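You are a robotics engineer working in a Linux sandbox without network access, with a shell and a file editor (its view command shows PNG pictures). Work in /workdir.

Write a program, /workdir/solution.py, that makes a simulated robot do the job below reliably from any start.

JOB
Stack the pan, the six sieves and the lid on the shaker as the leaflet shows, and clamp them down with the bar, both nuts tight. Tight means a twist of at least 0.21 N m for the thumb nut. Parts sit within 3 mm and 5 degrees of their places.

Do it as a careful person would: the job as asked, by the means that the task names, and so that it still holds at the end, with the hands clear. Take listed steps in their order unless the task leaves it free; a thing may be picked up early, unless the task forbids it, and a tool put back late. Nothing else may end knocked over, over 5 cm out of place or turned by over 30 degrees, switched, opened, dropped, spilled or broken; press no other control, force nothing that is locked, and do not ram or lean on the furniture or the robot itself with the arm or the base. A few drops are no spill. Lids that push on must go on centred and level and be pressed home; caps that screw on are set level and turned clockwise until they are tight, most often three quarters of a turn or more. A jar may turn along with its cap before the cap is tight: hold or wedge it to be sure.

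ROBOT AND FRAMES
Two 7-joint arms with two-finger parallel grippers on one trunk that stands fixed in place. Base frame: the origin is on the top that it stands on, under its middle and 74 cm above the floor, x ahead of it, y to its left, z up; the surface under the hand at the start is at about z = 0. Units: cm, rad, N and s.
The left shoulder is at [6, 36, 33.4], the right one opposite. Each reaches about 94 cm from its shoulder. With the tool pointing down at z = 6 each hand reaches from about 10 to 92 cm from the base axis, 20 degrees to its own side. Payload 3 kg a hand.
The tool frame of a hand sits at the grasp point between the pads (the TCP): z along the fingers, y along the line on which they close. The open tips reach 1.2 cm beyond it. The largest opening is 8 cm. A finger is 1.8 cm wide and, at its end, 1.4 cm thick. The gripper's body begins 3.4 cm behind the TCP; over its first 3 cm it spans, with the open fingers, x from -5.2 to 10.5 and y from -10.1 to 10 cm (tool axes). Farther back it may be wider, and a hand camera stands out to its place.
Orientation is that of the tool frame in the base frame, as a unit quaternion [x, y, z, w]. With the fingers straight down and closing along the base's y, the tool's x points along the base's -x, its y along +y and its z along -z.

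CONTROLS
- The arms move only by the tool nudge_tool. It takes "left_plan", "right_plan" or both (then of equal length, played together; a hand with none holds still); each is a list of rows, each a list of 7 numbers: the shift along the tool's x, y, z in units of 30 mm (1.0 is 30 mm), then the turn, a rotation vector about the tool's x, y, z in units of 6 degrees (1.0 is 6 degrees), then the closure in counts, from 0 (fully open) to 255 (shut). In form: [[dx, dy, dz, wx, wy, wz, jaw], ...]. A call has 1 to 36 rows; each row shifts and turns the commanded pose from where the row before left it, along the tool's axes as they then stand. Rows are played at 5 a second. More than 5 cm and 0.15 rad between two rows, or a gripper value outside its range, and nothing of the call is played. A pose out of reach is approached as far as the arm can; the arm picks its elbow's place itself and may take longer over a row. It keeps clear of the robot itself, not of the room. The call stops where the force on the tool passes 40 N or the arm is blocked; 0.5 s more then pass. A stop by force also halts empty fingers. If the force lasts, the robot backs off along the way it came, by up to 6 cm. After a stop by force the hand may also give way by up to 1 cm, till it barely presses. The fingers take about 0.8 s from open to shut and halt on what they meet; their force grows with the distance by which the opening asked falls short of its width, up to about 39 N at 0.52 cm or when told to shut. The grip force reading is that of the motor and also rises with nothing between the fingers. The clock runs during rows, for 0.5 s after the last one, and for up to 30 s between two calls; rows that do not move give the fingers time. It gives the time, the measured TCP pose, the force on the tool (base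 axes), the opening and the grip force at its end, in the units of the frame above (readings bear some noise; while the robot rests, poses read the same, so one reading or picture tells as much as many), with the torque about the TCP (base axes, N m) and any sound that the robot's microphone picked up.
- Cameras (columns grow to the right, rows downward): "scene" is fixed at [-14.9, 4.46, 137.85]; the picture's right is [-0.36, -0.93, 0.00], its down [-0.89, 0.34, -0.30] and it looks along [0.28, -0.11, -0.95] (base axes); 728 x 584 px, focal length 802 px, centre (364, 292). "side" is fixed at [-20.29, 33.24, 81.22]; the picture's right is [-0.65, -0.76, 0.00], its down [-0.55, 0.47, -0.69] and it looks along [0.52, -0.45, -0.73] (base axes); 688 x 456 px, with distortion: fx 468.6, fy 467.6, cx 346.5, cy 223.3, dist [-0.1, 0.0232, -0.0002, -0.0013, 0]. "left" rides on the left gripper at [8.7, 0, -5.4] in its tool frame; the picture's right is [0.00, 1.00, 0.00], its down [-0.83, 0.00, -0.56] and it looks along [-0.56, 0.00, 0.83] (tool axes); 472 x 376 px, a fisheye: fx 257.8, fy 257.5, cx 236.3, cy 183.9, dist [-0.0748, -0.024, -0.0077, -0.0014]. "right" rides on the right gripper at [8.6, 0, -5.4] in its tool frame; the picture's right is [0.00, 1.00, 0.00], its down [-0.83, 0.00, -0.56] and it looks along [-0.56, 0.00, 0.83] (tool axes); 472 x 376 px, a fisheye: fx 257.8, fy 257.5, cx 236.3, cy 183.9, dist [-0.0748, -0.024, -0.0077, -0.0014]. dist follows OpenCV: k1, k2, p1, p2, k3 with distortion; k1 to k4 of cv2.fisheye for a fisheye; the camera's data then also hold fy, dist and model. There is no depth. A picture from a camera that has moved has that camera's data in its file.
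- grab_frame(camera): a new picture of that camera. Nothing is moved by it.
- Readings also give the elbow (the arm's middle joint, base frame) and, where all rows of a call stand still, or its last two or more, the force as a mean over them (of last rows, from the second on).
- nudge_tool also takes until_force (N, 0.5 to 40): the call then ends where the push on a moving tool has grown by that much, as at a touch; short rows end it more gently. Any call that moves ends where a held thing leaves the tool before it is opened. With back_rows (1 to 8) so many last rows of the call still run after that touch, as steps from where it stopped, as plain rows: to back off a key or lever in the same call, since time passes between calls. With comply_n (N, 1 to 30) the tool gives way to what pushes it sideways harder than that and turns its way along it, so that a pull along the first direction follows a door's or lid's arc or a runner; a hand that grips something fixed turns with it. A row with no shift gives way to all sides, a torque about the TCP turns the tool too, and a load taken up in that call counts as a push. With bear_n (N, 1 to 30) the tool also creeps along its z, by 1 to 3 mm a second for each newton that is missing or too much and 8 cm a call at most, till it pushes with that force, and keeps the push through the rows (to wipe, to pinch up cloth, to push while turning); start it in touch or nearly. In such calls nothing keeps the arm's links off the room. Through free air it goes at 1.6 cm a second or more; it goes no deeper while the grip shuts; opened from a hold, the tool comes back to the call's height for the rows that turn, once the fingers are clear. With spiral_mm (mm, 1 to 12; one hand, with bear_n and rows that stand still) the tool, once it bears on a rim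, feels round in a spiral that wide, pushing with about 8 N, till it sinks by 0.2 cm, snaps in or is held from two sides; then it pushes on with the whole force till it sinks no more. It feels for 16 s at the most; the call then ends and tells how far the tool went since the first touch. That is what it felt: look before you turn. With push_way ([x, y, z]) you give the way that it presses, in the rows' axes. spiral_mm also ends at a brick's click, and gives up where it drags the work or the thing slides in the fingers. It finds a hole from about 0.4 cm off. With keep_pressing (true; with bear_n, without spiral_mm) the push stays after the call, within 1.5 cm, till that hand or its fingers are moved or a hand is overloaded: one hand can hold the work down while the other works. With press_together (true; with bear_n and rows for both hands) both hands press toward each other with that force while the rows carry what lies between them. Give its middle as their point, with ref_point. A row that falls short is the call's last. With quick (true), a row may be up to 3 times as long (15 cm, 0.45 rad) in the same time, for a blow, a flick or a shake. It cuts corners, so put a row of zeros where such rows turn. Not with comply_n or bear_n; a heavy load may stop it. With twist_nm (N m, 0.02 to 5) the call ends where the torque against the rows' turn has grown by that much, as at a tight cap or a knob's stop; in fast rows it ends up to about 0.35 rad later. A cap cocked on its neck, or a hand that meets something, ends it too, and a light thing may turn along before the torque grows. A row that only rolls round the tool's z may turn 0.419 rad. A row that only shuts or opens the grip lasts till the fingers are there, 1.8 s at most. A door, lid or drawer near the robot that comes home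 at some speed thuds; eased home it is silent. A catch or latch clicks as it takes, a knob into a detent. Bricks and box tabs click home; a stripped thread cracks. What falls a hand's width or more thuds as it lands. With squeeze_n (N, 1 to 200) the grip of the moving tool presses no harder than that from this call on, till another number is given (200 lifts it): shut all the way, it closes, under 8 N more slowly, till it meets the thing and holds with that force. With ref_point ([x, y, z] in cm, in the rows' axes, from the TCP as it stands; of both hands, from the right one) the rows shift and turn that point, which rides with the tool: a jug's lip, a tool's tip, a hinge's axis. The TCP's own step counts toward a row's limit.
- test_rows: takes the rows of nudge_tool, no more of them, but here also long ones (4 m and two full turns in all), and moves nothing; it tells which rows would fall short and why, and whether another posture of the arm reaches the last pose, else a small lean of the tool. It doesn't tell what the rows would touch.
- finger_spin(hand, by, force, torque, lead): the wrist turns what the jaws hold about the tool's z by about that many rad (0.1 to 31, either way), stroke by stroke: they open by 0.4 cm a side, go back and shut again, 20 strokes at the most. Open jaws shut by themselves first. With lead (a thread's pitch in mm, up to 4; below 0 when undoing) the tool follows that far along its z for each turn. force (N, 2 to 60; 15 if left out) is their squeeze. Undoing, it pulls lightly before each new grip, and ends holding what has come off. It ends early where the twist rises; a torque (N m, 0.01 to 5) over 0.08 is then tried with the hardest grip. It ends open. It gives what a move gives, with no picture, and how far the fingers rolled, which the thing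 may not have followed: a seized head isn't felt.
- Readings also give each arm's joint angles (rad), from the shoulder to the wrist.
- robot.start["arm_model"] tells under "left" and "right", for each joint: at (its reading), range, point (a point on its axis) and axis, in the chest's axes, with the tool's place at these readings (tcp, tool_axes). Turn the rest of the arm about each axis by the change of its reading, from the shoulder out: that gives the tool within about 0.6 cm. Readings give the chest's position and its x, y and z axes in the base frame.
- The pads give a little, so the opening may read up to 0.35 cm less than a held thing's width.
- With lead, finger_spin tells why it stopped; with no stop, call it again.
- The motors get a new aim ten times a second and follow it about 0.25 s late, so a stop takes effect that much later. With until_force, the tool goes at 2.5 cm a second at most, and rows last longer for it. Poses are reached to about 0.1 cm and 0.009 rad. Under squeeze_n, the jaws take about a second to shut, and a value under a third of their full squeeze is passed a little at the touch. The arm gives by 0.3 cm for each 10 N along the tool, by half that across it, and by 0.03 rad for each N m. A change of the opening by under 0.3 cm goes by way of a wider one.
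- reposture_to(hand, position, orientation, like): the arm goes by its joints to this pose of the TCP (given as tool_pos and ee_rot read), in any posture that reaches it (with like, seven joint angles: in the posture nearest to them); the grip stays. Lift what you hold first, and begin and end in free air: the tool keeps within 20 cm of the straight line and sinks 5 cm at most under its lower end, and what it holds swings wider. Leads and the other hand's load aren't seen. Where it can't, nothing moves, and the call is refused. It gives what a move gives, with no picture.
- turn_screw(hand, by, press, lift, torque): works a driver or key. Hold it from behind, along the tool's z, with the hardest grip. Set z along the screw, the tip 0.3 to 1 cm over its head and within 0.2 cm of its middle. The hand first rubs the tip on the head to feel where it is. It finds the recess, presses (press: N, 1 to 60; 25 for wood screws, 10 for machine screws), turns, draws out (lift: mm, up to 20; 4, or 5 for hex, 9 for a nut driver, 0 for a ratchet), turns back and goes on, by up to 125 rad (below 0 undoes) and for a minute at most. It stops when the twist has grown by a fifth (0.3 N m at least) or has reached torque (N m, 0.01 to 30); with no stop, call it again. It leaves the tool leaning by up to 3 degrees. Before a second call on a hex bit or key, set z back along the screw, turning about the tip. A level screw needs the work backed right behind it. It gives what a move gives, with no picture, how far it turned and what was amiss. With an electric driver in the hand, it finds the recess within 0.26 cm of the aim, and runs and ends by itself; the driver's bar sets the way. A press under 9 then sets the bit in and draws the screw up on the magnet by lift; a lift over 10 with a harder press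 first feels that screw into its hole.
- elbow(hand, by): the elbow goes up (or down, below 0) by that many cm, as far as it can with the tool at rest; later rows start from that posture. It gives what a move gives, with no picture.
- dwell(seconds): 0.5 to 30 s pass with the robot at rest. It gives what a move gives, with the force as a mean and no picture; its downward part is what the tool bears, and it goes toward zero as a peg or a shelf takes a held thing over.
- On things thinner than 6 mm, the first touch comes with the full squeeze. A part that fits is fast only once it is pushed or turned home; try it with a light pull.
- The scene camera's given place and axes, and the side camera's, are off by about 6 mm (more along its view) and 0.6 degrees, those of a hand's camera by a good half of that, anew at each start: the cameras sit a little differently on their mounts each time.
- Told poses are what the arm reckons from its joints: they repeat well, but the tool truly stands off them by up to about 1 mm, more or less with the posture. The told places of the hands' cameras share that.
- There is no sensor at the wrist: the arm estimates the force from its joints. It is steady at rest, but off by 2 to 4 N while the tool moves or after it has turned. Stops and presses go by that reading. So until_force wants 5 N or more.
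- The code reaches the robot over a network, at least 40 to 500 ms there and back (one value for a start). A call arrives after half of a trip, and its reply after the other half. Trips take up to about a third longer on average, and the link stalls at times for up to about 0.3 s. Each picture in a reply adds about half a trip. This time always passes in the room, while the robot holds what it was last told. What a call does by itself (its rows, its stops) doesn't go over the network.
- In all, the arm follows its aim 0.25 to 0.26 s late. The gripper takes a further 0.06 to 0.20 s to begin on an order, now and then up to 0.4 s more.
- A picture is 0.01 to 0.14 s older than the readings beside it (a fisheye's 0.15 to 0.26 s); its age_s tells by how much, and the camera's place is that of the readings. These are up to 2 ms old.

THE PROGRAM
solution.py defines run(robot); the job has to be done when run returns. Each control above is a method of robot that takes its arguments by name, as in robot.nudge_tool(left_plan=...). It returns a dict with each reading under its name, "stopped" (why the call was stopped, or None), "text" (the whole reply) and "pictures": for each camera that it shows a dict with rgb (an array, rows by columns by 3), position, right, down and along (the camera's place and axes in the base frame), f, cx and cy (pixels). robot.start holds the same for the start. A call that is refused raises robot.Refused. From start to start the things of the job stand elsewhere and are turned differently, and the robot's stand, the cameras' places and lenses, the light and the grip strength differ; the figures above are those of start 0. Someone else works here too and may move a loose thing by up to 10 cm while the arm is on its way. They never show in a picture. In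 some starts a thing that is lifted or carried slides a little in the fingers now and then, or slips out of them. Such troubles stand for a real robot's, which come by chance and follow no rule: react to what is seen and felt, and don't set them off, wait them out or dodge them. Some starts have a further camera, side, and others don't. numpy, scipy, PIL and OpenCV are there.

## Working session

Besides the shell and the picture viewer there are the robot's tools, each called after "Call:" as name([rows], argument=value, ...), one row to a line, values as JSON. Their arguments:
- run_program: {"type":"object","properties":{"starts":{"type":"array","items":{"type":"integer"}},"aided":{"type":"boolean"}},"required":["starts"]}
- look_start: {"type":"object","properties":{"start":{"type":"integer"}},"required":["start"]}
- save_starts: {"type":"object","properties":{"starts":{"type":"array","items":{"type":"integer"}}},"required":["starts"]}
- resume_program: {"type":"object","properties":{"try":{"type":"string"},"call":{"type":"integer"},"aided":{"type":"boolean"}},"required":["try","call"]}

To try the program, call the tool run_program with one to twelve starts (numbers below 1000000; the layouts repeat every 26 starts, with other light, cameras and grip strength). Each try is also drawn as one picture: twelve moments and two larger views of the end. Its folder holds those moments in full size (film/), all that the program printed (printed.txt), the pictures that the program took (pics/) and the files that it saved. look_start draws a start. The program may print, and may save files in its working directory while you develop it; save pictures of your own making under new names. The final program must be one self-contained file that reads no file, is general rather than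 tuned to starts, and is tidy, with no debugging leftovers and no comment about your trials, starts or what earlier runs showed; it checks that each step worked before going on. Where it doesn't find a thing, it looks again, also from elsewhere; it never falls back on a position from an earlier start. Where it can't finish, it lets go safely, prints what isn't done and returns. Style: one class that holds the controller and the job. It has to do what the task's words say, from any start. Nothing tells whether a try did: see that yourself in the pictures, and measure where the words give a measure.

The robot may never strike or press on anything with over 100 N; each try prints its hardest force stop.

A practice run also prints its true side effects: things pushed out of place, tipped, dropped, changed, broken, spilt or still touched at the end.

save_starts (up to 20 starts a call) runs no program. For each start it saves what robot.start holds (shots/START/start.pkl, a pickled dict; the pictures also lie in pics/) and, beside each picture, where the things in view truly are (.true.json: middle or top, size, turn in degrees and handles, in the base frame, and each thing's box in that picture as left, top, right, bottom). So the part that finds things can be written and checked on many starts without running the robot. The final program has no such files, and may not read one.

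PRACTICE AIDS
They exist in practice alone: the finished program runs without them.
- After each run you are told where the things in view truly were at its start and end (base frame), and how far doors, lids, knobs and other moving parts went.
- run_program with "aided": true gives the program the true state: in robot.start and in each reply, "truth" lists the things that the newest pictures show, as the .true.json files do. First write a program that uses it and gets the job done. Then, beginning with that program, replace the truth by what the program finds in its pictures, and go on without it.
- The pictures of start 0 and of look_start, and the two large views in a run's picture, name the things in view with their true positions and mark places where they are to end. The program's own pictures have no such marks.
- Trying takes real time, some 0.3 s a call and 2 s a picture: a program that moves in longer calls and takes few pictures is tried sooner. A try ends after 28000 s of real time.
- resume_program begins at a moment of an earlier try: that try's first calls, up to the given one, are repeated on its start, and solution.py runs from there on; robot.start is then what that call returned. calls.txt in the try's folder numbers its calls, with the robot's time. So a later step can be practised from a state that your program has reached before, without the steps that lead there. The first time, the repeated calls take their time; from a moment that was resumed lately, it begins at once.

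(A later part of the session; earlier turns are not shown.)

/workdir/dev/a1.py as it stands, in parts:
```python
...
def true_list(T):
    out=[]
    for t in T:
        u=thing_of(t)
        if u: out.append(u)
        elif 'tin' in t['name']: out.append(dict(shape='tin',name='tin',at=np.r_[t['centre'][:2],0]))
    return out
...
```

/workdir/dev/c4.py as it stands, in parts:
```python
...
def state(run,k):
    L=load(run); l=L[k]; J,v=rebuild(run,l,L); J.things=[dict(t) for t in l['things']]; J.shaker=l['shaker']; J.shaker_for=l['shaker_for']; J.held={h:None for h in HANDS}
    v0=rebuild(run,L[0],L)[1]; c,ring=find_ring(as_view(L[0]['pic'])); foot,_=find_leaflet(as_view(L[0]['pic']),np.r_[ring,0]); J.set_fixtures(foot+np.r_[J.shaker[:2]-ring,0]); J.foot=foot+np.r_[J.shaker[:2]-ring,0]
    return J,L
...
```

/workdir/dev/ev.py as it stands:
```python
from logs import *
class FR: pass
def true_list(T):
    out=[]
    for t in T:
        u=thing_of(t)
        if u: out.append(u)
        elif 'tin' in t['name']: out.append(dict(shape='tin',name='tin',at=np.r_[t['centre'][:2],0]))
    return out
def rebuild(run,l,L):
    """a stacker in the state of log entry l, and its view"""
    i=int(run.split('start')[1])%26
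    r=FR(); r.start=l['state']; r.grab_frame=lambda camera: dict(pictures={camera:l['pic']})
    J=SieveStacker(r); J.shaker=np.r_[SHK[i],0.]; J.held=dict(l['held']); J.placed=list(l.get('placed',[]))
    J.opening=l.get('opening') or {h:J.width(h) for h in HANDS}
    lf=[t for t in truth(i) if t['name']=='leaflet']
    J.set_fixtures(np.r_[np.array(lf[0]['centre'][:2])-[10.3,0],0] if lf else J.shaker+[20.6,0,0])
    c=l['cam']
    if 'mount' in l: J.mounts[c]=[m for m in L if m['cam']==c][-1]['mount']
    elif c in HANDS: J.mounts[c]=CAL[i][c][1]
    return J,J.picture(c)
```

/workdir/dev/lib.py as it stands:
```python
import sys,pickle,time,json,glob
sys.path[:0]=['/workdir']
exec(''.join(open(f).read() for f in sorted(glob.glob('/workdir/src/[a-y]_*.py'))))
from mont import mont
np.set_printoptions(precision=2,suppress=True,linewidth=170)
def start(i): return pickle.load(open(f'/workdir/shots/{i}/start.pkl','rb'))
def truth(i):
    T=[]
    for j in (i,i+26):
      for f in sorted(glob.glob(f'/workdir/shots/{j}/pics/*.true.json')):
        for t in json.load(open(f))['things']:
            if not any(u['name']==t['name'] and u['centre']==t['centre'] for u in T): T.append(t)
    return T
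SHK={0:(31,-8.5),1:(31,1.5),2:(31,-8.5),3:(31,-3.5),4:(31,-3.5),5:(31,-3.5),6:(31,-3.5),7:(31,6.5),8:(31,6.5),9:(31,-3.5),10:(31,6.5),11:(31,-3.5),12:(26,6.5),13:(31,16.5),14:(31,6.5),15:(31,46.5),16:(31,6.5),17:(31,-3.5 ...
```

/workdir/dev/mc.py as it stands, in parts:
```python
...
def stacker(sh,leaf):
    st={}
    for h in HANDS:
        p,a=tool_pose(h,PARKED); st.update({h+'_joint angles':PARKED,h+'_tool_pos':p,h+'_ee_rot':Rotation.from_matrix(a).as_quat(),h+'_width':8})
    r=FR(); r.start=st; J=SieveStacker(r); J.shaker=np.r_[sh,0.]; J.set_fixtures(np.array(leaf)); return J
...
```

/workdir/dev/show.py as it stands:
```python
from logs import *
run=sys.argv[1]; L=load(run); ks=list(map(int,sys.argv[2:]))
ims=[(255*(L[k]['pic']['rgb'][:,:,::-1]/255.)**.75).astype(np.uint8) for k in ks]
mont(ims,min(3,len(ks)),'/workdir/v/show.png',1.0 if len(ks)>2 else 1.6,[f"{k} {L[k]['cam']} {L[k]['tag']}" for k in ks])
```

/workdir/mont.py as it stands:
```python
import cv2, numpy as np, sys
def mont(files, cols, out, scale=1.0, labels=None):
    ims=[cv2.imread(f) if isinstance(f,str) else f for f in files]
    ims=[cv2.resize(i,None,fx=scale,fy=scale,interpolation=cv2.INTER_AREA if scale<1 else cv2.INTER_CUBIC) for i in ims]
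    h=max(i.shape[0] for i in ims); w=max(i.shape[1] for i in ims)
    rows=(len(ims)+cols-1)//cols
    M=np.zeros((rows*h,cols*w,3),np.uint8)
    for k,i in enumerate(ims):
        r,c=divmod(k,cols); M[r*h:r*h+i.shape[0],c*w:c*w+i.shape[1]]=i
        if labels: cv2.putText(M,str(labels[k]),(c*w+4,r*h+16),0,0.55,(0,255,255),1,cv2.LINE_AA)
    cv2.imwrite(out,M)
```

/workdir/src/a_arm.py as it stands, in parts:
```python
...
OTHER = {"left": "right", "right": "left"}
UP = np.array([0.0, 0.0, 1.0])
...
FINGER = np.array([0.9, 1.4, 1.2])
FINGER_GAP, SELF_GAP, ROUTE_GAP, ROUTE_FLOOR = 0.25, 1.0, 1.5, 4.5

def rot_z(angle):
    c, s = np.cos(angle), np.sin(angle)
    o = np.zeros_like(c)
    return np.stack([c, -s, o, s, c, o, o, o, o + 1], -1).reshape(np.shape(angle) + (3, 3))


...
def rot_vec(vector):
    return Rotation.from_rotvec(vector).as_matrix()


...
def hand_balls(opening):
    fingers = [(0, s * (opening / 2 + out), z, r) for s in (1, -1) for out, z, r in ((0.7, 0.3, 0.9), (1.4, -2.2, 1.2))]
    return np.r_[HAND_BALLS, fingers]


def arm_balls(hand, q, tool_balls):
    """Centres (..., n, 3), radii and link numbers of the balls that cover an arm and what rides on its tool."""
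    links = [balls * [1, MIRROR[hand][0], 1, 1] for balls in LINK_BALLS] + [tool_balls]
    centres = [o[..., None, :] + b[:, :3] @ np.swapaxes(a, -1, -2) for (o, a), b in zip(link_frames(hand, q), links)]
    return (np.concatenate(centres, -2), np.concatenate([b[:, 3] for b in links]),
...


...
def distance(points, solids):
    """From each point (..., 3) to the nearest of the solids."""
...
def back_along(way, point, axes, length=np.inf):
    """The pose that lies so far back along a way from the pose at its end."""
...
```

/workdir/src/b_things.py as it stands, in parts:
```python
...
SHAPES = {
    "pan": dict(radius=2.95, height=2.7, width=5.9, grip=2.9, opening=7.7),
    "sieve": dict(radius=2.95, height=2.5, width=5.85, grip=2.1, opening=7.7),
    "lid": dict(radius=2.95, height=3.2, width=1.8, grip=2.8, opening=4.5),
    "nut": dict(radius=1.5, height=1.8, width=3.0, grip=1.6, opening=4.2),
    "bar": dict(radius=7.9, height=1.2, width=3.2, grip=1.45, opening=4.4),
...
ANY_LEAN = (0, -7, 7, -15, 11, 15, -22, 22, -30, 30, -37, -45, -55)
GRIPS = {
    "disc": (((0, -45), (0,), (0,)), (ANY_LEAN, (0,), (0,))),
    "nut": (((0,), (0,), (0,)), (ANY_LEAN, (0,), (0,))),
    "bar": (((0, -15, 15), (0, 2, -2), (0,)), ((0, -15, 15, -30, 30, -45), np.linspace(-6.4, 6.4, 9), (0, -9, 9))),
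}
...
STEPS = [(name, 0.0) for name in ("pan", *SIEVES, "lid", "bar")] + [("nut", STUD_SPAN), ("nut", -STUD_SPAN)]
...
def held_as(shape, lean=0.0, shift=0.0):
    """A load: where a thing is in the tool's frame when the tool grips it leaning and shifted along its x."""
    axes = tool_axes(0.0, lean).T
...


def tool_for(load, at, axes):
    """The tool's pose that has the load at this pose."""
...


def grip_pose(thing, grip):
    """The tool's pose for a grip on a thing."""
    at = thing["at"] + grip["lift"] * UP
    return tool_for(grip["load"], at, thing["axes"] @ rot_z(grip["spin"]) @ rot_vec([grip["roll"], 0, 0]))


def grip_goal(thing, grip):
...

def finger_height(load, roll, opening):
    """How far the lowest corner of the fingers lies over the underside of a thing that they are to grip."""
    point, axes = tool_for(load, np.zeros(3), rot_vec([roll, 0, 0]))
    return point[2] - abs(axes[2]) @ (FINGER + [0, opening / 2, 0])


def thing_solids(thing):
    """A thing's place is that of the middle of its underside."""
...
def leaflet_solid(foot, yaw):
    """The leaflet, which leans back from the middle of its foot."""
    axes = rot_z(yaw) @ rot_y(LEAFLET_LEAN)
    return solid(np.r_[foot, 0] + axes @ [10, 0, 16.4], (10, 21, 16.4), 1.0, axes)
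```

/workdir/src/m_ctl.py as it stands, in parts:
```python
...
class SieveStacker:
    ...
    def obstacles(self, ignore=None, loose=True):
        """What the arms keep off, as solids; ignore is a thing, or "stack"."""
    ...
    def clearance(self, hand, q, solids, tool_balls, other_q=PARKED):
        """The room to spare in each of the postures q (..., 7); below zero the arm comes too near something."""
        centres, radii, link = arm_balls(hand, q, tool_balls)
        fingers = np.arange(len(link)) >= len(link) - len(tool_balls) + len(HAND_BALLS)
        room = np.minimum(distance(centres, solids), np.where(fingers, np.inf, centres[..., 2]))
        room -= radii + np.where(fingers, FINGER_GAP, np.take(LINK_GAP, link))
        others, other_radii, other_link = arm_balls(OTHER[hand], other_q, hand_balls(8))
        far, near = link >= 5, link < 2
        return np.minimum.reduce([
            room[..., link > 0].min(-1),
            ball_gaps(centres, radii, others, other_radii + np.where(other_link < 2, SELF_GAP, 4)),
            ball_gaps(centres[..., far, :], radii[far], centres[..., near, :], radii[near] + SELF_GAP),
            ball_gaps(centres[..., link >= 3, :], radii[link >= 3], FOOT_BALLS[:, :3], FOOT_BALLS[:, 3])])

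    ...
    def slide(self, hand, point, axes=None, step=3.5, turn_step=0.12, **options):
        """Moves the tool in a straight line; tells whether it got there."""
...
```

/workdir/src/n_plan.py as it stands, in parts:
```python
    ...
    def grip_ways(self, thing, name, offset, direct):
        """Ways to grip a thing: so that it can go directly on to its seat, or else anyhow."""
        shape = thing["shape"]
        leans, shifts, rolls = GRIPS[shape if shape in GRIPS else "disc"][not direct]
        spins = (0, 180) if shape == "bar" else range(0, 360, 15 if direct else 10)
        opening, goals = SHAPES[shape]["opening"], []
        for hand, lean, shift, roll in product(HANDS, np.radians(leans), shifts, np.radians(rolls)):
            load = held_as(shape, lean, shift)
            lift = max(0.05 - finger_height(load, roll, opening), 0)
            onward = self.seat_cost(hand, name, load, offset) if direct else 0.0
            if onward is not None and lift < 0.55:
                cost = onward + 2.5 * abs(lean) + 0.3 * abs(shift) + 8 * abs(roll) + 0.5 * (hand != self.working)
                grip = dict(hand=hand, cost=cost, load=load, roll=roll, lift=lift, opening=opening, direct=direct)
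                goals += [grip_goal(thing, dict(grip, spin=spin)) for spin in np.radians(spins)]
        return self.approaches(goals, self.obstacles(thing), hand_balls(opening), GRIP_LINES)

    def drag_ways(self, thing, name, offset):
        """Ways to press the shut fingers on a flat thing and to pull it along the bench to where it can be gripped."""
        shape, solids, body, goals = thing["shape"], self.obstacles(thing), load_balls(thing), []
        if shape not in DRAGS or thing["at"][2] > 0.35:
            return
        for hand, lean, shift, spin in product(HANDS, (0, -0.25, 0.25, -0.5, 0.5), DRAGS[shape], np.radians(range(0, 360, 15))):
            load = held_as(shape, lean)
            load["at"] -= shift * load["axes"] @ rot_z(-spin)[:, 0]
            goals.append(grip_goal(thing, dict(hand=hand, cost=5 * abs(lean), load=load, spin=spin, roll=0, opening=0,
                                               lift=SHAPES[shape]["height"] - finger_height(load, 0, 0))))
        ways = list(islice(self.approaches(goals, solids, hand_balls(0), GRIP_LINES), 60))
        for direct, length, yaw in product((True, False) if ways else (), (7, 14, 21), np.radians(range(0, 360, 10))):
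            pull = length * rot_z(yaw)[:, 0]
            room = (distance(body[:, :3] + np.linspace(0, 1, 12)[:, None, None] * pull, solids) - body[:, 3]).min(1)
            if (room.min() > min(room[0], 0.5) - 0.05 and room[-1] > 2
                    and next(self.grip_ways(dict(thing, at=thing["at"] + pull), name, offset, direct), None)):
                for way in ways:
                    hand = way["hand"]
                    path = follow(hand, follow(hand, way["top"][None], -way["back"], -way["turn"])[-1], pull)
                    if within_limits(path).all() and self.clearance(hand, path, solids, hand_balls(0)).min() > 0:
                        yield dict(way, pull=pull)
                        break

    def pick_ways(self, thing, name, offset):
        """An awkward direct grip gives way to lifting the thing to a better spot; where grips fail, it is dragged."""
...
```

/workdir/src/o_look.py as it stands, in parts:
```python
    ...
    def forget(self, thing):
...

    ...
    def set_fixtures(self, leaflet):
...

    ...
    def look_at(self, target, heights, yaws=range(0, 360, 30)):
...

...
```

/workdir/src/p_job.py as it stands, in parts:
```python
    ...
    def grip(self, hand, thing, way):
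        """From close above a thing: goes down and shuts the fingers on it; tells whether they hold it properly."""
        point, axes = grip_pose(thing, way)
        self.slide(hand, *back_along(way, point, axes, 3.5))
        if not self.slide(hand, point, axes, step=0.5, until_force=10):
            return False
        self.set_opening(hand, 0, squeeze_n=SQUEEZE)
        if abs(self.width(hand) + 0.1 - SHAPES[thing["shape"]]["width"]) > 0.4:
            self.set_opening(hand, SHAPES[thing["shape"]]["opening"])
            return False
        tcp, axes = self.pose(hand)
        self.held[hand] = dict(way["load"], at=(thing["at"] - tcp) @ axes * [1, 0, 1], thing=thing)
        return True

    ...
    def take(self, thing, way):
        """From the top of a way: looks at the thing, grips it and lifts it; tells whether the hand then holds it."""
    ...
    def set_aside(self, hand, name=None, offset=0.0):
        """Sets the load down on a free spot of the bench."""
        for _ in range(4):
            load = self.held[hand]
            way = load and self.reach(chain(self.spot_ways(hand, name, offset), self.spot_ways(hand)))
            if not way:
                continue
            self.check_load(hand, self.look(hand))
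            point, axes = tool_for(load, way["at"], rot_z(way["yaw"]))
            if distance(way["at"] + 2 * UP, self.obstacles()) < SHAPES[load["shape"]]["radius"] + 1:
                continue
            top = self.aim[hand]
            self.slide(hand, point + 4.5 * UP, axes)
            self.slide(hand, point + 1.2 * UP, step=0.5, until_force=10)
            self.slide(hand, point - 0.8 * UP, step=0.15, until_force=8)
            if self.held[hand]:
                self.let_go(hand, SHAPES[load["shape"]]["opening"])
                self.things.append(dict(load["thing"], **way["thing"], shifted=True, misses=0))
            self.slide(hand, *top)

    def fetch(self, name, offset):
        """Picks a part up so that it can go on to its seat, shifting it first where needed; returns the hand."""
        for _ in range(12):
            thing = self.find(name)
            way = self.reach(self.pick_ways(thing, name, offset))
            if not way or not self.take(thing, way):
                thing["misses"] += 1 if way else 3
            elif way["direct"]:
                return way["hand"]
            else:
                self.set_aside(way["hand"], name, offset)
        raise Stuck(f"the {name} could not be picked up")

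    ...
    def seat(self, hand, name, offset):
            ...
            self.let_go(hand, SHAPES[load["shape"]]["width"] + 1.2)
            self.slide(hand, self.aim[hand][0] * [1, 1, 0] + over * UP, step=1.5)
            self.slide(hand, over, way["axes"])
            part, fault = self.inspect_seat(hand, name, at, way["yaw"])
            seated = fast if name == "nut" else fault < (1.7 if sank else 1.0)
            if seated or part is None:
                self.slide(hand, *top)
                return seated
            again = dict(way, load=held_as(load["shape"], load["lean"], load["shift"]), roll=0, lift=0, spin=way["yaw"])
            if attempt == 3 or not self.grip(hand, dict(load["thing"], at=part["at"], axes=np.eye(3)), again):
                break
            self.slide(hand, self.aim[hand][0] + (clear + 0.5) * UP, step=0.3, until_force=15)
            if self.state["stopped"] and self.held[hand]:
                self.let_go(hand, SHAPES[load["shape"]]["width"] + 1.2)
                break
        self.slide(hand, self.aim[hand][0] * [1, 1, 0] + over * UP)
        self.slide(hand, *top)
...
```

```bash
cd /workdir/dev; grep -n "lift" ../src_bak1/*.py | head; cat > d1.py <<'E'
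from c4 import *
import c4
run='037_start57'
for k in (52,62):
  J,L=state(run,k); t=[t for t in J.things if t['name']=='bar'][0]; print(t['at'],t['axes'][:,0],J.foot,J.shaker,[(u['name'],u['at'],u['axes'][:,0]) for u in J.things])
  shape='bar'; leans,shifts,rolls=GRIPS['bar'][1]
  for mode in ('full','under'):
    res=[]
    for lean,shift,spin,roll in product(np.radians(leans),shifts,np.radians((0,180)),np.radians(rolls)):
        load=held_as(shape,lean,shift); under=max(t['at'][2]+shift*np.cos(spin)*t['axes'][2,0],0)*(mode=='under')
        g=dict(load=load,spin=spin,roll=roll,lift=max(0.05-finger_height(load,roll,4.4)-under,0)); p,a=grip_pose(t,g); tb=hand_balls(SHAPES[shape]['opening']); b=p+tb[:,:3]@a.T
        S=J.obstacles(t); d=np.array([distance(b,[s])-tb[:,3] for s in S]); i,j=np.unravel_index(d.argmin(),d.shape)
        res.append((d.min().round(2),round(np.degrees(lean)),shift.round(1),round(np.degrees(spin)),round(np.degrees(roll)),round(g['lift'],2),'solid',S[i][:6].round(1),'ball',tb[j]))
    print(mode)
    for r in sorted(res,key=lambda r:-r[0])[:8]: print(*r)
E
python d1.py; python show.py 037_start57 61 62
```

```text
../src_bak1/b_things.py:27:# Leans (degrees), shifts along the thing and rolls (degrees) of grips: those that can seat it, and those that can lift it.
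../src_bak1/p_job.py:31:        """From the top of a way: looks at the thing, grips it and lifts it; tells whether the hand then holds it."""
../src_bak1/p_job.py:135:        lifts = twist_grid(np.eye(6)[:3], (1.2, 0.15), (1.2, 0.15), (0.6, 0.3)) + [0, 0, 0.6, 0, 0, 0]
../src_bak1/p_job.py:137:                for guess in (fit_level(view, part, 0.3), search_pose(view, part, lifts))]
[46.74  6.17  0.06] [-0.03  1.   -0.  ] [52.51 -0.96 -0.04] [31.01 -3.46 -0.01] [('tin', array([ 64.75, -48.5 ,   0.  ]), array([1., 0., 0.])), ('nut', array([ 46.1 , -23.23,   0.  ]), array([1., 0., 0.])), ('nut', array([40.24,  1.61,  0.  ]), array([1., 0., 0.])), ('bar', array([46.74,  6.17,  0.06]), array([-0.03,  1.  , -0.  ])), ('rest', array([44.25, 12.5 ,  0.  ]), array([0.21, 0.98, 0.  ]))]
full
0.85 -30 0.0 0 -9 0.65 solid [43.4  8.6  0.7  0.8  2.7  0.7] ball [0.  2.9 0.3 0.9]
0.53 -15 0.0 0 -9 0.56 solid [31.  -3.5  0.   7.   8.5  4.5] ball [ 0.   8.6 -5.2  1.9]
0.53 15 0.0 180 9 0.56 solid [31.  -3.5  0.   7.   8.5  4.5] ball [ 0.  -8.6 -5.2  1.9]
0.32 -45 0.0 0 -9 0.65 solid [70.2 -1.6  7.4 10.  21.  16.4] ball [ 0.  -8.6 -5.2  1.9]
0.24 -45 -1.6 0 -9 0.65 solid [70.2 -1.6  7.4 10.  21.  16.4] ball [ 0.  -8.6 -5.2  1.9]
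0.07 -30 -1.6 0 -9 0.65 solid [31.  -3.5  0.   7.   8.5  4.5] ball [ 0.   8.6 -5.2  1.9]
0.01 -45 4.8 0 -9 0.65 solid [44.2 12.5  0.   4.   1.   0.5] ball [0.  2.9 0.3 0.9]
0.0 -45 6.4 0 -9 0.65 solid [44.2 12.5  0.   4.   1.   0.5] ball [0.  2.9 0.3 0.9]
under
0.83 -30 0.0 0 -9 0.59 solid [70.2 -1.6  7.4 10.  21.  16.4] ball [ 0.  -8.6 -5.2  1.9]
0.51 -15 0.0 0 -9 0.5 solid [31.  -3.5  0.   7.   8.5  4.5] ball [ 0.   8.6 -5.2  1.9]
0.51 15 0.0 180 9 0.5 solid [31.  -3.5  0.   7.   8.5  4.5] ball [ 0.  -8.6 -5.2  1.9]
0.29 -45 0.0 0 -9 0.59 solid [70.2 -1.6  7.4 10.  21.  16.4] ball [ 0.  -8.6 -5.2  1.9]
0.2 -45 -1.6 0 -9 0.59 solid [70.2 -1.6  7.4 10.  21.  16.4] ball [ 0.  -8.6 -5.2  1.9]
0.05 -30 -1.6 0 -9 0.59 solid [31.  -3.5  0.   7.   8.5  4.5] ball [ 0.   8.6 -5.2  1.9]
-0.04 -45 4.8 0 -9 0.6 solid [44.2 12.5  0.   4.   1.   0.5] ball [0.  2.9 0.3 0.9]
-0.04 -45 6.4 0 -9 0.61 solid [44.2 12.5  0.   4.   1.   0.5] ball [0.  2.9 0.3 0.9]
[46.61  6.31  1.19] [-0.03  0.99  0.14] [52.51 -0.96 -0.04] [31.01 -3.46 -0.01] [('tin', array([ 65.25, -49.  ,   0.  ]), array([1., 0., 0.])), ('nut', array([ 46.1 , -23.23,   0.  ]), array([1., 0., 0.])), ('nut', array([40.24,  1.61,  0.  ]), array([1., 0., 0.])), ('bar', array([46.61,  6.31,  1.19]), array([-0.03,  0.99,  0.14])), ('rest', array([44.25, 12.5 ,  0.  ]), array([0.21, 0.98, 0.  ]))]
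full
2.04 -45 6.4 0 -9 0.65 solid [44.2 12.5  0.   4.   1.   0.5] ball [0.  2.9 0.3 0.9]
2.01 -30 6.4 0 -9 0.65 solid [44.2 12.5  0.   4.   1.   0.5] ball [0.  2.9 0.3 0.9]
2.01 30 -6.4 180 9 0.65 solid [44.2 12.5  0.   4.   1.   0.5] ball [ 0.  -2.9  0.3  0.9]
1.92 -15 -6.4 180 9 0.56 solid [44.2 12.5  0.   4.   1.   0.5] ball [ 0.  -2.9  0.3  0.9]
1.92 15 6.4 0 -9 0.56 solid [44.2 12.5  0.   4.   1.   0.5] ball [0.  2.9 0.3 0.9]
1.89 -15 6.4 0 -9 0.56 solid [44.2 12.5  0.   4.   1.   0.5] ball [0.  2.9 0.3 0.9]
1.89 15 -6.4 180 9 0.56 solid [44.2 12.5  0.   4.   1.   0.5] ball [ 0.  -2.9  0.3  0.9]
1.88 -30 -6.4 180 9 0.65 solid [70.2 -1.6  7.4 10.  21.  16.4] ball [ 0.   8.6 -5.2  1.9]
under
1.4 -30 -6.4 180 9 0 solid [44.2 12.5  0.   4.   1.   0.5] ball [ 0.  -2.9  0.3  0.9]
1.4 30 6.4 0 -9 0 solid [44.2 12.5  0.   4.   1.   0.5] ball [0.  2.9 0.3 0.9]
1.39 -45 6.4 0 -9 0 solid [44.2 12.5  0.   4.   1.   0.5] ball [0.  2.9 0.3 0.9]
1.36 -15 -6.4 180 9 0 solid [44.2 12.5  0.   4.   1.   0.5] ball [ 0.  -2.9  0.3  0.9]
1.36 15 6.4 0 -9 0 solid [44.2 12.5  0.   4.   1.   0.5] ball [0.  2.9 0.3 0.9]
1.36 -30 6.4 0 -9 0 solid [44.2 12.5  0.   4.   1.   0.5] ball [0.  2.9 0.3 0.9]
1.36 30 -6.4 180 9 0 solid [44.2 12.5  0.   4.   1.   0.5] ball [ 0.  -2.9  0.3  0.9]
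1.34 0 -6.4 180 9 0 solid [44.2 12.5  0.   4.   1.   0.5] ball [ 0.  -2.9  0.3  0.9]
```

View /workdir/v/show.png

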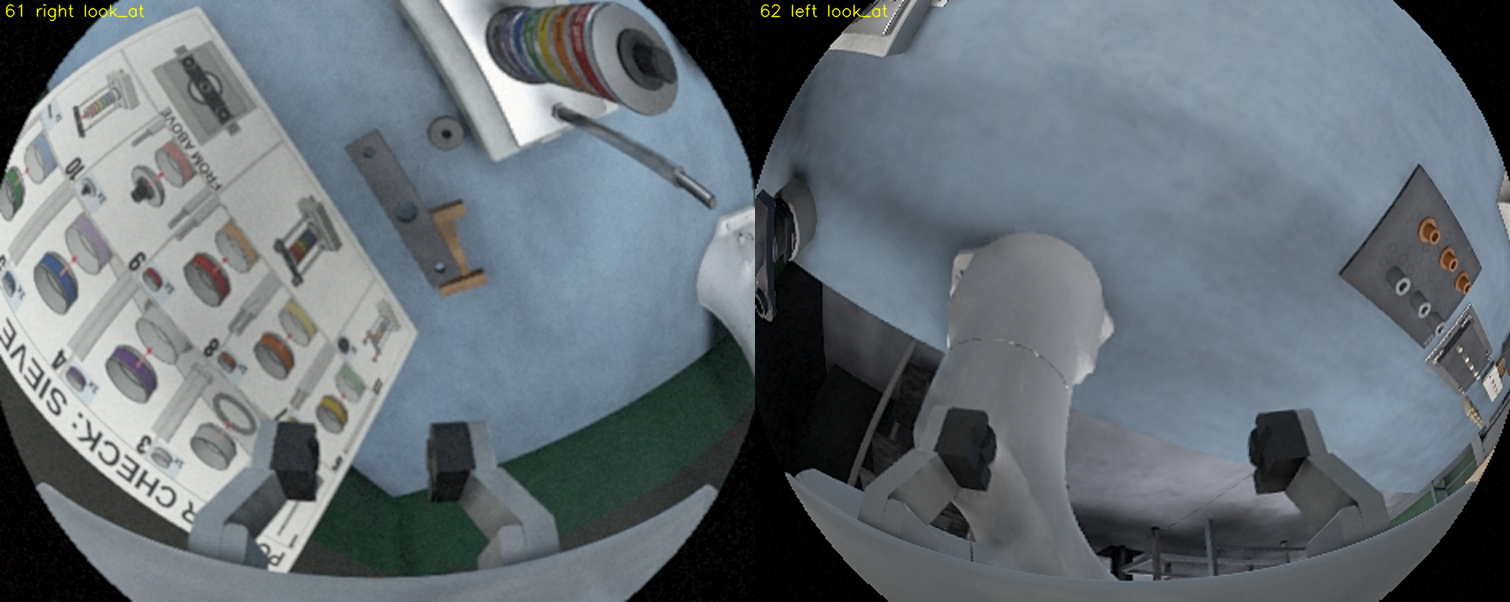

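```bash
cd /workdir/dev; ls ../runs/037_start66 ../runs/037_start66/film | head -50; grep -n "STOP" -B14 -A14 ../runs/037_start66/moves.txt | cut -c1-260 | head -80; python - <<'E'
from lib import *
for shape in ('pan','sieve','lid','nut'):
    print(shape,[(lean,round(float(max(0.05-finger_height(held_as(shape,np.radians(lean),0),0,4.4),0)),2)) for lean in ANY_LEAN])
E
```

```text
../runs/037_start66:
calls.txt
film
film.png
log.pkl
moves.txt
pics
printed.txt
solution.py

../runs/037_start66/film:
00_0s.png
01_32s.png
02_62s.png
03_126s.png
04_174s.png
05_241s.png
06_303s.png
07_417s.png
08_576s.png
09_883s.png
10_997s.png
11_1167s.png
100-!! UNSEATED pan 62 (array([-0.1 ,  0.18,  0.26]), 'tilt', np.float64(0.8), 'match', 0.66)
101-63 nudge l [30.91, 6.6, 31.06] w 7.05 F [-0.3, -0.7, -0.6] t148 dt2.9  
102-FIND purple purple[15.8 26.9] {None: np.float64(0.0), 'purple': np.float64(0.9923153659601429)} 0
103-64 repos l [19.7, 36.06, 73.35] w 7.05 F [1.7, 0.3, 0.3] t151 dt3.4 dq0.00  
104-65 repos r [39.42, -2.13, 55.74] w 7.0 F [4.5, 2.0, 1.4] t154 dt2.4 dq0.01  
105-66 repos r [15.85, 26.83, 30.06] w 7.0 F [3.9, 2.9, -1.9] t156 dt2.3 dq0.00  
106-REACH fetch ('right', array([15.81, 26.86,  2.1 ]), 'lean', 30, False, array([ 0.,  0., 28.]), np.float64(3.8)) cpu 0.5
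107-67 PIC 17 right take
108-   note + [] - []
109-68 nudge r [15.8, 26.82, 9.13] w 7.7 F [5.3, 4.9, -2.3] t160 dt4.3  
110-69 PIC 18 right examine
111-   note + [] - []
112-EXAMINE True purple[15.5 26.9] [15.47 26.95  0.  ] 
113-70 nudge r [15.3, 26.92, 9.24] w 7.7 F [4.9, 2.8, -3.1] t165 dt4.5 stopped in row 1 (right hand): the arm was blocked (hand on something outside); the comman ['the right wrist leant on something, up to 37 N']
114:!! STOP stopped in row 1 (right hand): the arm was blocked (hand on something outside); the comman 70 nudge [15.3, 26.92, 9.24]
115-71 nudge r [15.2, 26.92, 8.66] w 7.7 F [1.1, -0.4, 1.5] t166 dt1.5  ["right hand out of reach, approached as far as the arm can: row 2 (row 2: the arm would meet the robot's body; short by 0.4 cm and 0.0 rad)", 'the right wrist leant on something, up to 13
116-!! LIMIT 71
117-72 nudge r [15.23, 26.9, 8.84] w 7.7 F [-1.1, 1.6, 0.5] t168 dt1.4 stopped in row 1 (right hand): the arm was blocked (hand on something outside); the comman ['the right wrist leant on something, up to 27 N']
118:!! STOP stopped in row 1 (right hand): the arm was blocked (hand on something outside); the comman 72 nudge [15.23, 26.9, 8.84]
119-73 nudge r [15.17, 26.88, 8.92] w 7.7 F [-0.2, 0.1, 2.0] t169 dt1.3 stopped in row 2 (right hand): the arm was blocked; the commanded pose is now the measured ['the right wrist leant on something, up to 13 N']
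120:!! STOP stopped in row 2 (right hand): the arm was blocked; the commanded pose is now the measured 73 nudge [15.17, 26.88, 8.92]
121-TAKE purple False
122-!! NOTAKE purple
123-FIND purple purple[15.5 26.9] {None: np.float64(0.0), 'purple': np.float64(0.9987192276600239)} 1
124-74 repos r [25.46, 26.94, 28.11] w 7.7 F [-0.6, 0.9, 2.4] t172 dt2.6 dq0.00  
125-75 repos r [15.51, 26.93, 18.1] w 7.7 F [0.6, 0.7, 2.7] t173 dt1.7 dq0.02  
126-REACH fetch ('right', array([15.47, 26.95,  2.1 ]), 'lean', 30, False, array([ 0.,  0., 16.]), np.float64(3.4)) cpu 0.1
127-76 PIC 19 right take
128-   note + [] - []
129-77 nudge r [15.48, 26.99, 9.08] w 7.7 F [0.1, -0.6, 0.8] t177 dt3.9  
130-78 PIC 20 right examine
131-   note + [] - []
132-EXAMINE True purple[15.5 27. ] [15.51 26.99  0.  ] 
133-79 nudge r [15.47, 26.94, 5.59] w 7.7 F [-1.3, 0.7, 0.9] t181 dt3.5  
134-80 nudge r [15.47, 26.98, 2.11] w 7.7 F [2.1, -0.6, -0.4] t183 dt2.4  
pan [(0, 0.0), (-7, 0.0), (7, 0.0), (-15, 0.0), (11, 0.0), (15, 0.0), (-22, 0.0), (22, 0.0), (-30, 0.0), (30, 0.0), (-37, 0.0), (-45, 0.0), (-55, 0.0)]
sieve [(0, 0.0), (-7, 0.0), (7, 0.0), (-15, 0.0), (11, 0.0), (15, 0.0), (-22, 0.0), (22, 0.0), (-30, 0.0), (30, 0.0), (-37, 0.0), (-45, 0.0), (-55, 0.0)]
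lid [(0, 0.0), (-7, 0.0), (7, 0.0), (-15, 0.0), (11, 0.0), (15, 0.0), (-22, 0.0), (22, 0.0), (-30, 0.0), (30, 0.0), (-37, 0.0), (-45, 0.0), (-55, 0.0)]
nut [(0, 0.0), (-7, 0.0), (7, 0.0), (-15, 0.0), (11, 0.0), (15, 0.0), (-22, 0.0), (22, 0.0), (-30, 0.0), (30, 0.0), (-37, 0.0), (-45, 0.0), (-55, 0.0)]
```

```bash
cd /workdir; cp -r src src_bak2; python - <<'E'
import re
def sub(f,a,b,n=1):
    s=open(f).read(); assert s.count(a)>=1,(f,a); open(f,'w').write(s.replace(a,b) if n==0 else s.replace(a,b,n))
sub('src/b_things.py','''def grip_pose(thing, grip):
    """The tool's pose for a grip on a thing."""
    at = thing["at"] + grip["lift"] * UP
    return tool_for(grip["load"], at, thing["axes"] @ rot_z(grip["spin"]) @ rot_vec([grip["roll"], 0, 0]))
''','''def grip_pose(thing, grip):
    """The tool's pose for a grip on a thing, raised where the fingers would reach below the grip's floor."""
    point, axes = tool_for(grip["load"], thing["at"], thing["axes"] @ rot_z(grip["spin"]) @ rot_vec([grip["roll"], 0, 0]))
    lowest = point[2] - abs(axes[2]) @ (FINGER + [0, grip["opening"] / 2, 0])
    return point + max(grip["floor"] - lowest, 0) * UP, axes
''')
sub('src/b_things.py','''def finger_height(load, roll, opening):
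    """How far the lowest corner of the fingers lies over the underside of a thing that they are to grip."""
    point, axes = tool_for(load, np.zeros(3), rot_vec([roll, 0, 0]))
    return point[2] - abs(axes[2]) @ (FINGER + [0, opening / 2, 0])


''','')
sub('src/n_plan.py','''            lift = max(0.05 - finger_height(load, roll, opening), 0)
''','')
sub('src/n_plan.py','if onward is not None and lift < 0.55:','if onward is not None:')
sub('src/n_plan.py','roll=roll, lift=lift, opening','roll=roll, floor=0.05, opening')
sub('src/n_plan.py','''lift=SHAPES[shape]["height"] - finger_height(load, 0, 0))))''','''floor=SHAPES[shape]["height"])))''')
sub('src/p_job.py','''roll=0, lift=0, spin=way["yaw"])''','''spin=way["yaw"],
                         roll=0, floor=0, opening=0)''')
sub('src/m_ctl.py','''        others, other_radii, other_link = arm_balls(OTHER[hand], other_q, hand_balls(8))''','''        others, other_radii, _ = arm_balls(OTHER[hand], other_q, hand_balls(8))''')
sub('src/m_ctl.py','other_radii + np.where(other_link < 2, SELF_GAP, 4)','other_radii + OTHER_GAP')
sub('src/a_arm.py','FINGER_GAP, SELF_GAP, ROUTE_GAP, ROUTE_FLOOR = 0.25, 1.0, 1.5, 4.5','FINGER_GAP, SELF_GAP, OTHER_GAP, ROUTE_GAP, ROUTE_FLOOR = 0.25, 1.5, 3.5, 1.5, 4.5')
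sub('src/p_job.py','''        self.slide(hand, *back_along(way, point, axes, 3.5))
        if not self.slide(hand, point, axes, step=0.5, until_force=10):
            return False''','''        if not (self.slide(hand, *back_along(way, point, axes, 3.5)) and self.slide(hand, point, axes, step=0.5, until_force=10)):
            return False''')
E
cd dev; cat > lay.py <<'E'
from mc import *
def trial(i):
    T=truth(i); lf=[t for t in T if t['name']=='leaflet']
    sh=np.array(SHK[i],float)
    J=stacker(sh,np.r_[np.array(lf[0]['centre'][:2])-[10.3,0],0] if lf else np.r_[sh+[20.6,0],0])
    T=[t for t in json.load(open(glob.glob(f'/workdir/shots/{i}/pics/*scene*.true.json')[0]))['things']]+T
    seen=[]
    for t in true_list(T):
        if t['shape']=='tin': t['axes']=np.eye(3)
        if not any(u['name']==t['name'] and (t['name']!='nut' or np.linalg.norm(u['at']-t['at'])<2) for u in seen): seen.append(dict(t,votes={},blur=.1,sightings=5,misses=0,reads=0))
    J.things=seen; out=[]
    for name,off in STEPS:
        t=[t for t in J.things if t['name']==name]
        if not t: out.append(name+':?'); J.placed.append(name); continue
        t=t[0]; w=next(J.pick_ways(t,name,off),None)
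        out.append(name+':'+('NONE' if w is None else 'drag' if 'pull' in w else ('' if w['direct'] else 'i')+f"{w['cost']:.0f}"))
        J.forget(t); J.placed.append(name)
    return i,out
if __name__=='__main__':
    from multiprocessing import Pool
    with Pool(2) as p:
        for i,o in p.map(trial,range(26),1): print(i,*o)
E
time python lay.py; time python mc.py 0 150
```

```text
0 pan:6 purple:4 blue:4 green:i4 yellow:i2 orange:3 red:4 lid:3 bar:i4 nut:i4 nut:i3
1 pan:3 purple:5 blue:i3 green:4 yellow:4 orange:3 red:3 lid:i2 bar:i6 nut:4 nut:3
2 pan:i3 purple:4 blue:4 green:4 yellow:3 orange:3 red:4 lid:3 bar:3 nut:6 nut:5
3 pan:4 purple:4 blue:4 green:3 yellow:4 orange:3 red:3 lid:3 bar:2 nut:4 nut:i3
4 pan:4 purple:4 blue:4 green:i3 yellow:3 orange:5 red:4 lid:3 bar:2 nut:4 nut:4
5 pan:4 purple:4 blue:3 green:6 yellow:3 orange:3 red:i3 lid:2 bar:NONE nut:i4 nut:3
6 pan:7 purple:i3 blue:3 green:3 yellow:5 orange:4 red:3 lid:2 bar:3 nut:4 nut:3
7 pan:i3 purple:i4 blue:4 green:4 yellow:4 orange:4 red:3 lid:2 bar:3 nut:3 nut:3
8 pan:4 purple:4 blue:4 green:3 yellow:3 orange:i3 red:3 lid:2 bar:4 nut:5 nut:3
9 pan:3 purple:4 blue:5 green:4 yellow:4 orange:3 red:3 lid:i3 bar:2 nut:4 nut:4
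10 pan:4 purple:6 blue:4 green:5 yellow:i3 orange:3 red:3 lid:3 bar:2 nut:6 nut:3
11 pan:4 purple:3 blue:4 green:6 yellow:5 orange:4 red:3 lid:2 bar:i5 nut:3 nut:i4
12 pan:4 purple:6 blue:6 green:4 yellow:4 orange:5 red:3 lid:5 bar:3 nut:4 nut:3
13 pan:5 purple:5 blue:4 green:6 yellow:i3 orange:i3 red:3 lid:2 bar:i5 nut:3 nut:3
14 pan:i3 purple:i4 blue:5 green:i3 yellow:5 orange:6 red:3 lid:3 bar:4 nut:3 nut:i3
15 pan:7 purple:i9 blue:7 green:i1 yellow:i1 orange:i3 red:i4 lid:4 bar:5 nut:7 nut:7
16 pan:4 purple:4 blue:4 green:4 yellow:6 orange:i3 red:3 lid:2 bar:7 nut:4 nut:3
17 pan:3 purple:4 blue:i2 green:4 yellow:3 orange:4 red:5 lid:3 bar:6 nut:i7 nut:5
18 pan:4 purple:i3 blue:5 green:5 yellow:4 orange:i3 red:3 lid:2 bar:drag nut:3 nut:3
19 pan:5 purple:6 blue:4 green:i2 yellow:7 orange:3 red:3 lid:3 bar:3 nut:i4 nut:3
20 pan:4 purple:i3 blue:7 green:4 yellow:4 orange:4 red:3 lid:2 bar:3 nut:3 nut:3
21 pan:i3 purple:i4 blue:7 green:3 yellow:i2 orange:i4 red:3 lid:2 bar:5 nut:3 nut:3
22 pan:i1 purple:i2 blue:i5 green:i4 yellow:7 orange:i4 red:4 lid:3 bar:i1 nut:i3 nut:7
23 pan:4 purple:4 blue:5 green:4 yellow:3 orange:3 red:3 lid:2 bar:3 nut:i3 nut:5
24 pan:5 purple:4 blue:3 green:4 yellow:5 orange:4 red:3 lid:3 bar:3 nut:3 nut:i4
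25 pan:4 purple:7 blue:4 green:i4 yellow:4 orange:i5 red:3 lid:3 bar:5 nut:i3 nut:3
0 of 150 292.12404322624207
real	0m49.471s
user	1m35.347s
sys	0m2.131s

real	4m52.731s
user	9m24.476s
sys	0m12.561s
```

```bash
cd /workdir/dev; cat > d1.py <<'E'
from c4 import *
run='037_start57'
print([t for t in truth(5) if 'bar' in t['name'] or 'leaf' in t['name']])
for k in (52,59,61,62):
  J,L=state(run,k); t=[t for t in J.things if t['name']=='bar'][0]; t['misses']=0; print(t['at'],t['axes'][:,0],J.foot,J.shaker)
  for w in islice(J.pick_ways(t,'bar',0),4): print('  ',w['hand'],round(w['cost'],1),np.degrees([w['load']['lean'],w['roll'],w['spin']]),w['load']['shift'],w['point'],w['back'],w.get('pull'))
E
python d1.py
```

```text
[{'name': 'clamp bar', 'centre': [46.5, 6.2, 1.8], 'size': [15.4, 3.2, 1.2], 'yaw': -88.0, 'tilt': 9, 'foot_top_z': [0.0, 3.6], 'box': [79, 53, 162, 89]}, {'name': 'bar rest', 'centre': [44.8, 12.5, 0.7], 'size': [9.2, 5.0, 1.4], 'yaw': -98.0, 'tilt': 0, 'foot_top_z': [0.0, 1.4], 'box': [119, 32, 184, 78]}, {'name': 'leaflet', 'centre': [61.7, -0.9, 13.3], 'size': [42.0, 19.3, 26.5], 'yaw': -91.0, 'tilt': 0, 'foot_top_z': [0.0, 26.5], 'box': [-1, 90, 209, 301]}]
[46.74  6.17  0.06] [-0.03  1.   -0.  ] [52.51 -0.96 -0.04] [31.01 -3.46 -0.01]
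   right 5.8 [-30.  -9.   0.] 0.0 [46.48  6.16  2.15] [ 0.  0. 28.] None
   right 6.1 [-30.  -9.   0.] 0.0 [46.48  6.16  2.15] [ 0.  0. 28.] None
   right 6.2 [-30.  -9.   0.] 0.0 [46.48  6.16  2.15] [ 0.  0. 28.] None
   right 6.4 [-30.  -9.   0.] 0.0 [46.48  6.16  2.15] [ 0.  0. 28.] None
[47.05  4.8   1.43] [ 0.    1.   -0.03] [52.51 -0.96 -0.04] [31.01 -3.46 -0.01]
   left 5.9 [  0.   9. 180.] -1.5999999999999996 [46.82  6.45  2.81] [ 0.  0. 28.] None
   left 6.0 [  0.   9. 180.] -1.5999999999999996 [46.82  6.45  2.81] [ 0.  0. 28.] None
   right 6.1 [-30.  -9.   0.] 0.0 [46.81  4.85  2.86] [ 0.  0. 28.] None
   left 6.2 [  0.   9. 180.] -1.5999999999999996 [46.82  6.45  2.81] [ 0.  0. 28.] None
[46.49  6.35  1.14] [-0.03  0.99  0.16] [52.51 -0.96 -0.04] [31.01 -3.46 -0.01]
   left 5.5 [  0.   9. 180.] -6.4 [46.09 12.41  3.61] [ 0.  0. 28.] None
   left 5.5 [  0.   9. 180.] -6.4 [46.09 12.41  3.61] [ 0.  0. 28.] None
   left 5.5 [  0.   9. 180.] -4.800000000000001 [46.14 10.84  3.34] [ 0.  0. 28.] None
   left 5.6 [  0.   9. 180.] -6.4 [46.09 12.41  3.61] [ 0.  0. 28.] None
[46.61  6.31  1.19] [-0.03  0.99  0.14] [52.51 -0.96 -0.04] [31.01 -3.46 -0.01]
   left 5.3 [  0.   0. 180.] -6.4 [46.43 12.43  3.55] [ 0.  0. 28.] None
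   left 5.3 [  0.   0. 180.] -6.4 [46.43 12.43  3.55] [ 0.  0. 28.] None
   left 5.4 [  0.   0. 180.] -6.4 [46.43 12.43  3.55] [ 0.  0. 28.] None
   right 5.5 [0. 0. 0.] 6.4 [46.43 12.43  3.55] [ 0.  0. 28.] None
```

```bash
cd /workdir/dev; cat > d2.py <<'E'
from c4 import *
import os
for run in sorted(os.listdir('../runs')):
    if run[:3] not in('037','030','029'): continue
    i=int(run.split('start')[1])%26
    J,L=state(run,20); lf=[t for t in truth(i) if t['name']=='leaflet'][0]
    yaw=np.radians(lf['yaw']+90); f=np.array(lf['centre'][:2])-lf['size'][1]/2*rot_z(yaw)[:2,0]
    print(run,(J.foot[:2]-f).round(1),round(np.degrees(J.foot[2]-yaw),1),lf['size'])
E
python d2.py
```

```text
029_start10 [-0.3  0. ] 0.0 [42.0, 19.3, 26.5]
029_start11 [-0.  -0.3] 0.0 [42.0, 19.3, 26.5]
029_start12 [0.2 0. ] -2.0 [42.0, 19.3, 26.5]
029_start13 [-0.3 -0.5] 1.0 [42.0, 19.3, 26.5]
029_start2 [0.2 0.5] -2.0 [42.0, 19.3, 26.5]
029_start3 [0.1 0.1] -1.0 [42.0, 19.3, 26.5]
029_start6 [-0.2 -0.4] 0.0 [42.0, 19.3, 26.5]
029_start9 [-0.4 -0.6] -0.0 [42.0, 19.3, 26.5]
030_start10 [-0.3  0.1] 0.0 [42.0, 19.3, 26.5]
030_start11 [-0.1 -0.2] 0.0 [42.0, 19.3, 26.5]
030_start16 [-0.1 -0. ] 0.0 [42.0, 19.3, 26.5]
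030_start17 [-0.1  0.9] -1.0 [42.0, 19.3, 26.5]
030_start18 [-0.1 -0.5] 0.0 [42.0, 19.3, 26.5]
030_start19 [ 0.3 -0.8] 2.0 [42.0, 19.3, 26.5]
030_start20 [-0.3  0. ] -1.0 [42.0, 19.3, 26.5]
030_start23 [-0.2 -0.6] 0.0 [42.0, 19.3, 26.5]
030_start24 [-0.1 -0.2] 0.0 [42.0, 19.3, 26.5]
037_start53 [-0.3 -0.5] 0.0 [42.0, 19.3, 26.5]
037_start57 [ 0.5 -0.2] -1.0 [42.0, 19.3, 26.5]
037_start63 [0.4 0.7] -2.0 [42.0, 19.3, 26.5]
037_start64 [ 0.2 -0.5] 0.0 [42.0, 19.3, 26.5]
037_start65 [-0.3 -0.1] -1.0 [42.0, 19.3, 26.5]
037_start66 [-0.2 -0.9] 1.0 [42.0, 19.3, 26.5]Traceback (most recent call last):
  File "/workdir/dev/d2.py", line 6, in <module>
    J,L=state(run,20); lf=[t for t in truth(i) if t['name']=='leaflet'][0]
                          ~~~~~~~~~~~~~~~~~~~~~~~~~~~~~~~~~~~~~~~~~~~~~^^^
IndexError: list index out of range
```

```bash
cd /workdir; cat > dev/ed.py <<'E'
def sub(f,a,b,n=1):
    f='/workdir/src/'+f; s=open(f).read(); assert s.count(a)>=1,(f,a); assert n==0 or s.count(a)==n,(f,a,s.count(a)); open(f,'w').write(s.replace(a,b))
E
cd dev; python - <<'E'
from ed import sub
sub('b_things.py','(10, 21, 16.4), 1.0, axes)','(10, 21.4, 16.8), 0.6, axes)')
sub('p_job.py','''            if not way or not self.take(thing, way):
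                thing["misses"] += 1 if way else 3
''','''            if not way:
                thing["misses"] += 2
                self.look_at(thing["at"], (18, 26, 36))
            elif not self.take(thing, way):
                thing["misses"] += 1
''')
E
cat > d1.py <<'E'
from c4 import *
run='037_start57'
for k in (52,59,61,62):
 for dx in (-1,-.5,0):
  J,L=state(run,k); J.set_fixtures(J.foot+[dx,0,0]); t=[t for t in J.things if t['name']=='bar'][0]; t['misses']=0
  w=next(J.pick_ways(t,'bar',0),None); print(k,dx,w and (w['hand'],round(w['cost'],1),np.degrees([w['load']['lean'],w['roll'],w['spin']]),w['load']['shift'],w['point'],w['back'],w.get('pull')))
E
python d1.py
```

```text
52 -1 None
52 -0.5 ('right', np.float64(5.8), array([-30.,  -9.,   0.]), np.float64(0.0), array([46.48,  6.16,  2.15]), array([ 0.,  0., 28.]), None)
52 0 ('right', np.float64(5.8), array([-30.,  -9.,   0.]), np.float64(0.0), array([46.48,  6.16,  2.15]), array([ 0.,  0., 28.]), None)
59 -1 ('left', np.float64(5.9), array([  0.,   9., 180.]), np.float64(-1.5999999999999996), array([46.82,  6.45,  2.81]), array([ 0.,  0., 28.]), None)
59 -0.5 ('left', np.float64(5.9), array([  0.,   9., 180.]), np.float64(-1.5999999999999996), array([46.82,  6.45,  2.81]), array([ 0.,  0., 28.]), None)
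59 0 ('right', np.float64(5.7), array([-30.,  -9.,   0.]), np.float64(0.0), array([46.81,  4.85,  2.86]), array([ 0.,  0., 28.]), None)
61 -1 ('left', np.float64(5.5), array([  0.,   9., 180.]), np.float64(-6.4), array([46.09, 12.41,  3.61]), array([ 0.,  0., 28.]), None)
61 -0.5 ('left', np.float64(5.5), array([  0.,   9., 180.]), np.float64(-6.4), array([46.09, 12.41,  3.61]), array([ 0.,  0., 28.]), None)
61 0 ('right', np.float64(4.8), array([0., 0., 0.]), np.float64(6.4), array([46.32, 12.42,  3.62]), array([ 0.,  0., 28.]), None)
62 -1 ('left', np.float64(5.6), array([  0.,   9., 180.]), np.float64(-4.800000000000001), array([46.24, 10.84,  3.29]), array([ 0.,  0., 28.]), None)
62 -0.5 ('left', np.float64(5.3), array([  0.,   0., 180.]), np.float64(-6.4), array([46.43, 12.43,  3.55]), array([ 0.,  0., 28.]), None)
62 0 ('left', np.float64(4.5), array([  0.,   0., 180.]), np.float64(-4.800000000000001), array([46.47, 10.85,  3.32]), array([ 0.,  0., 28.]), None)
```

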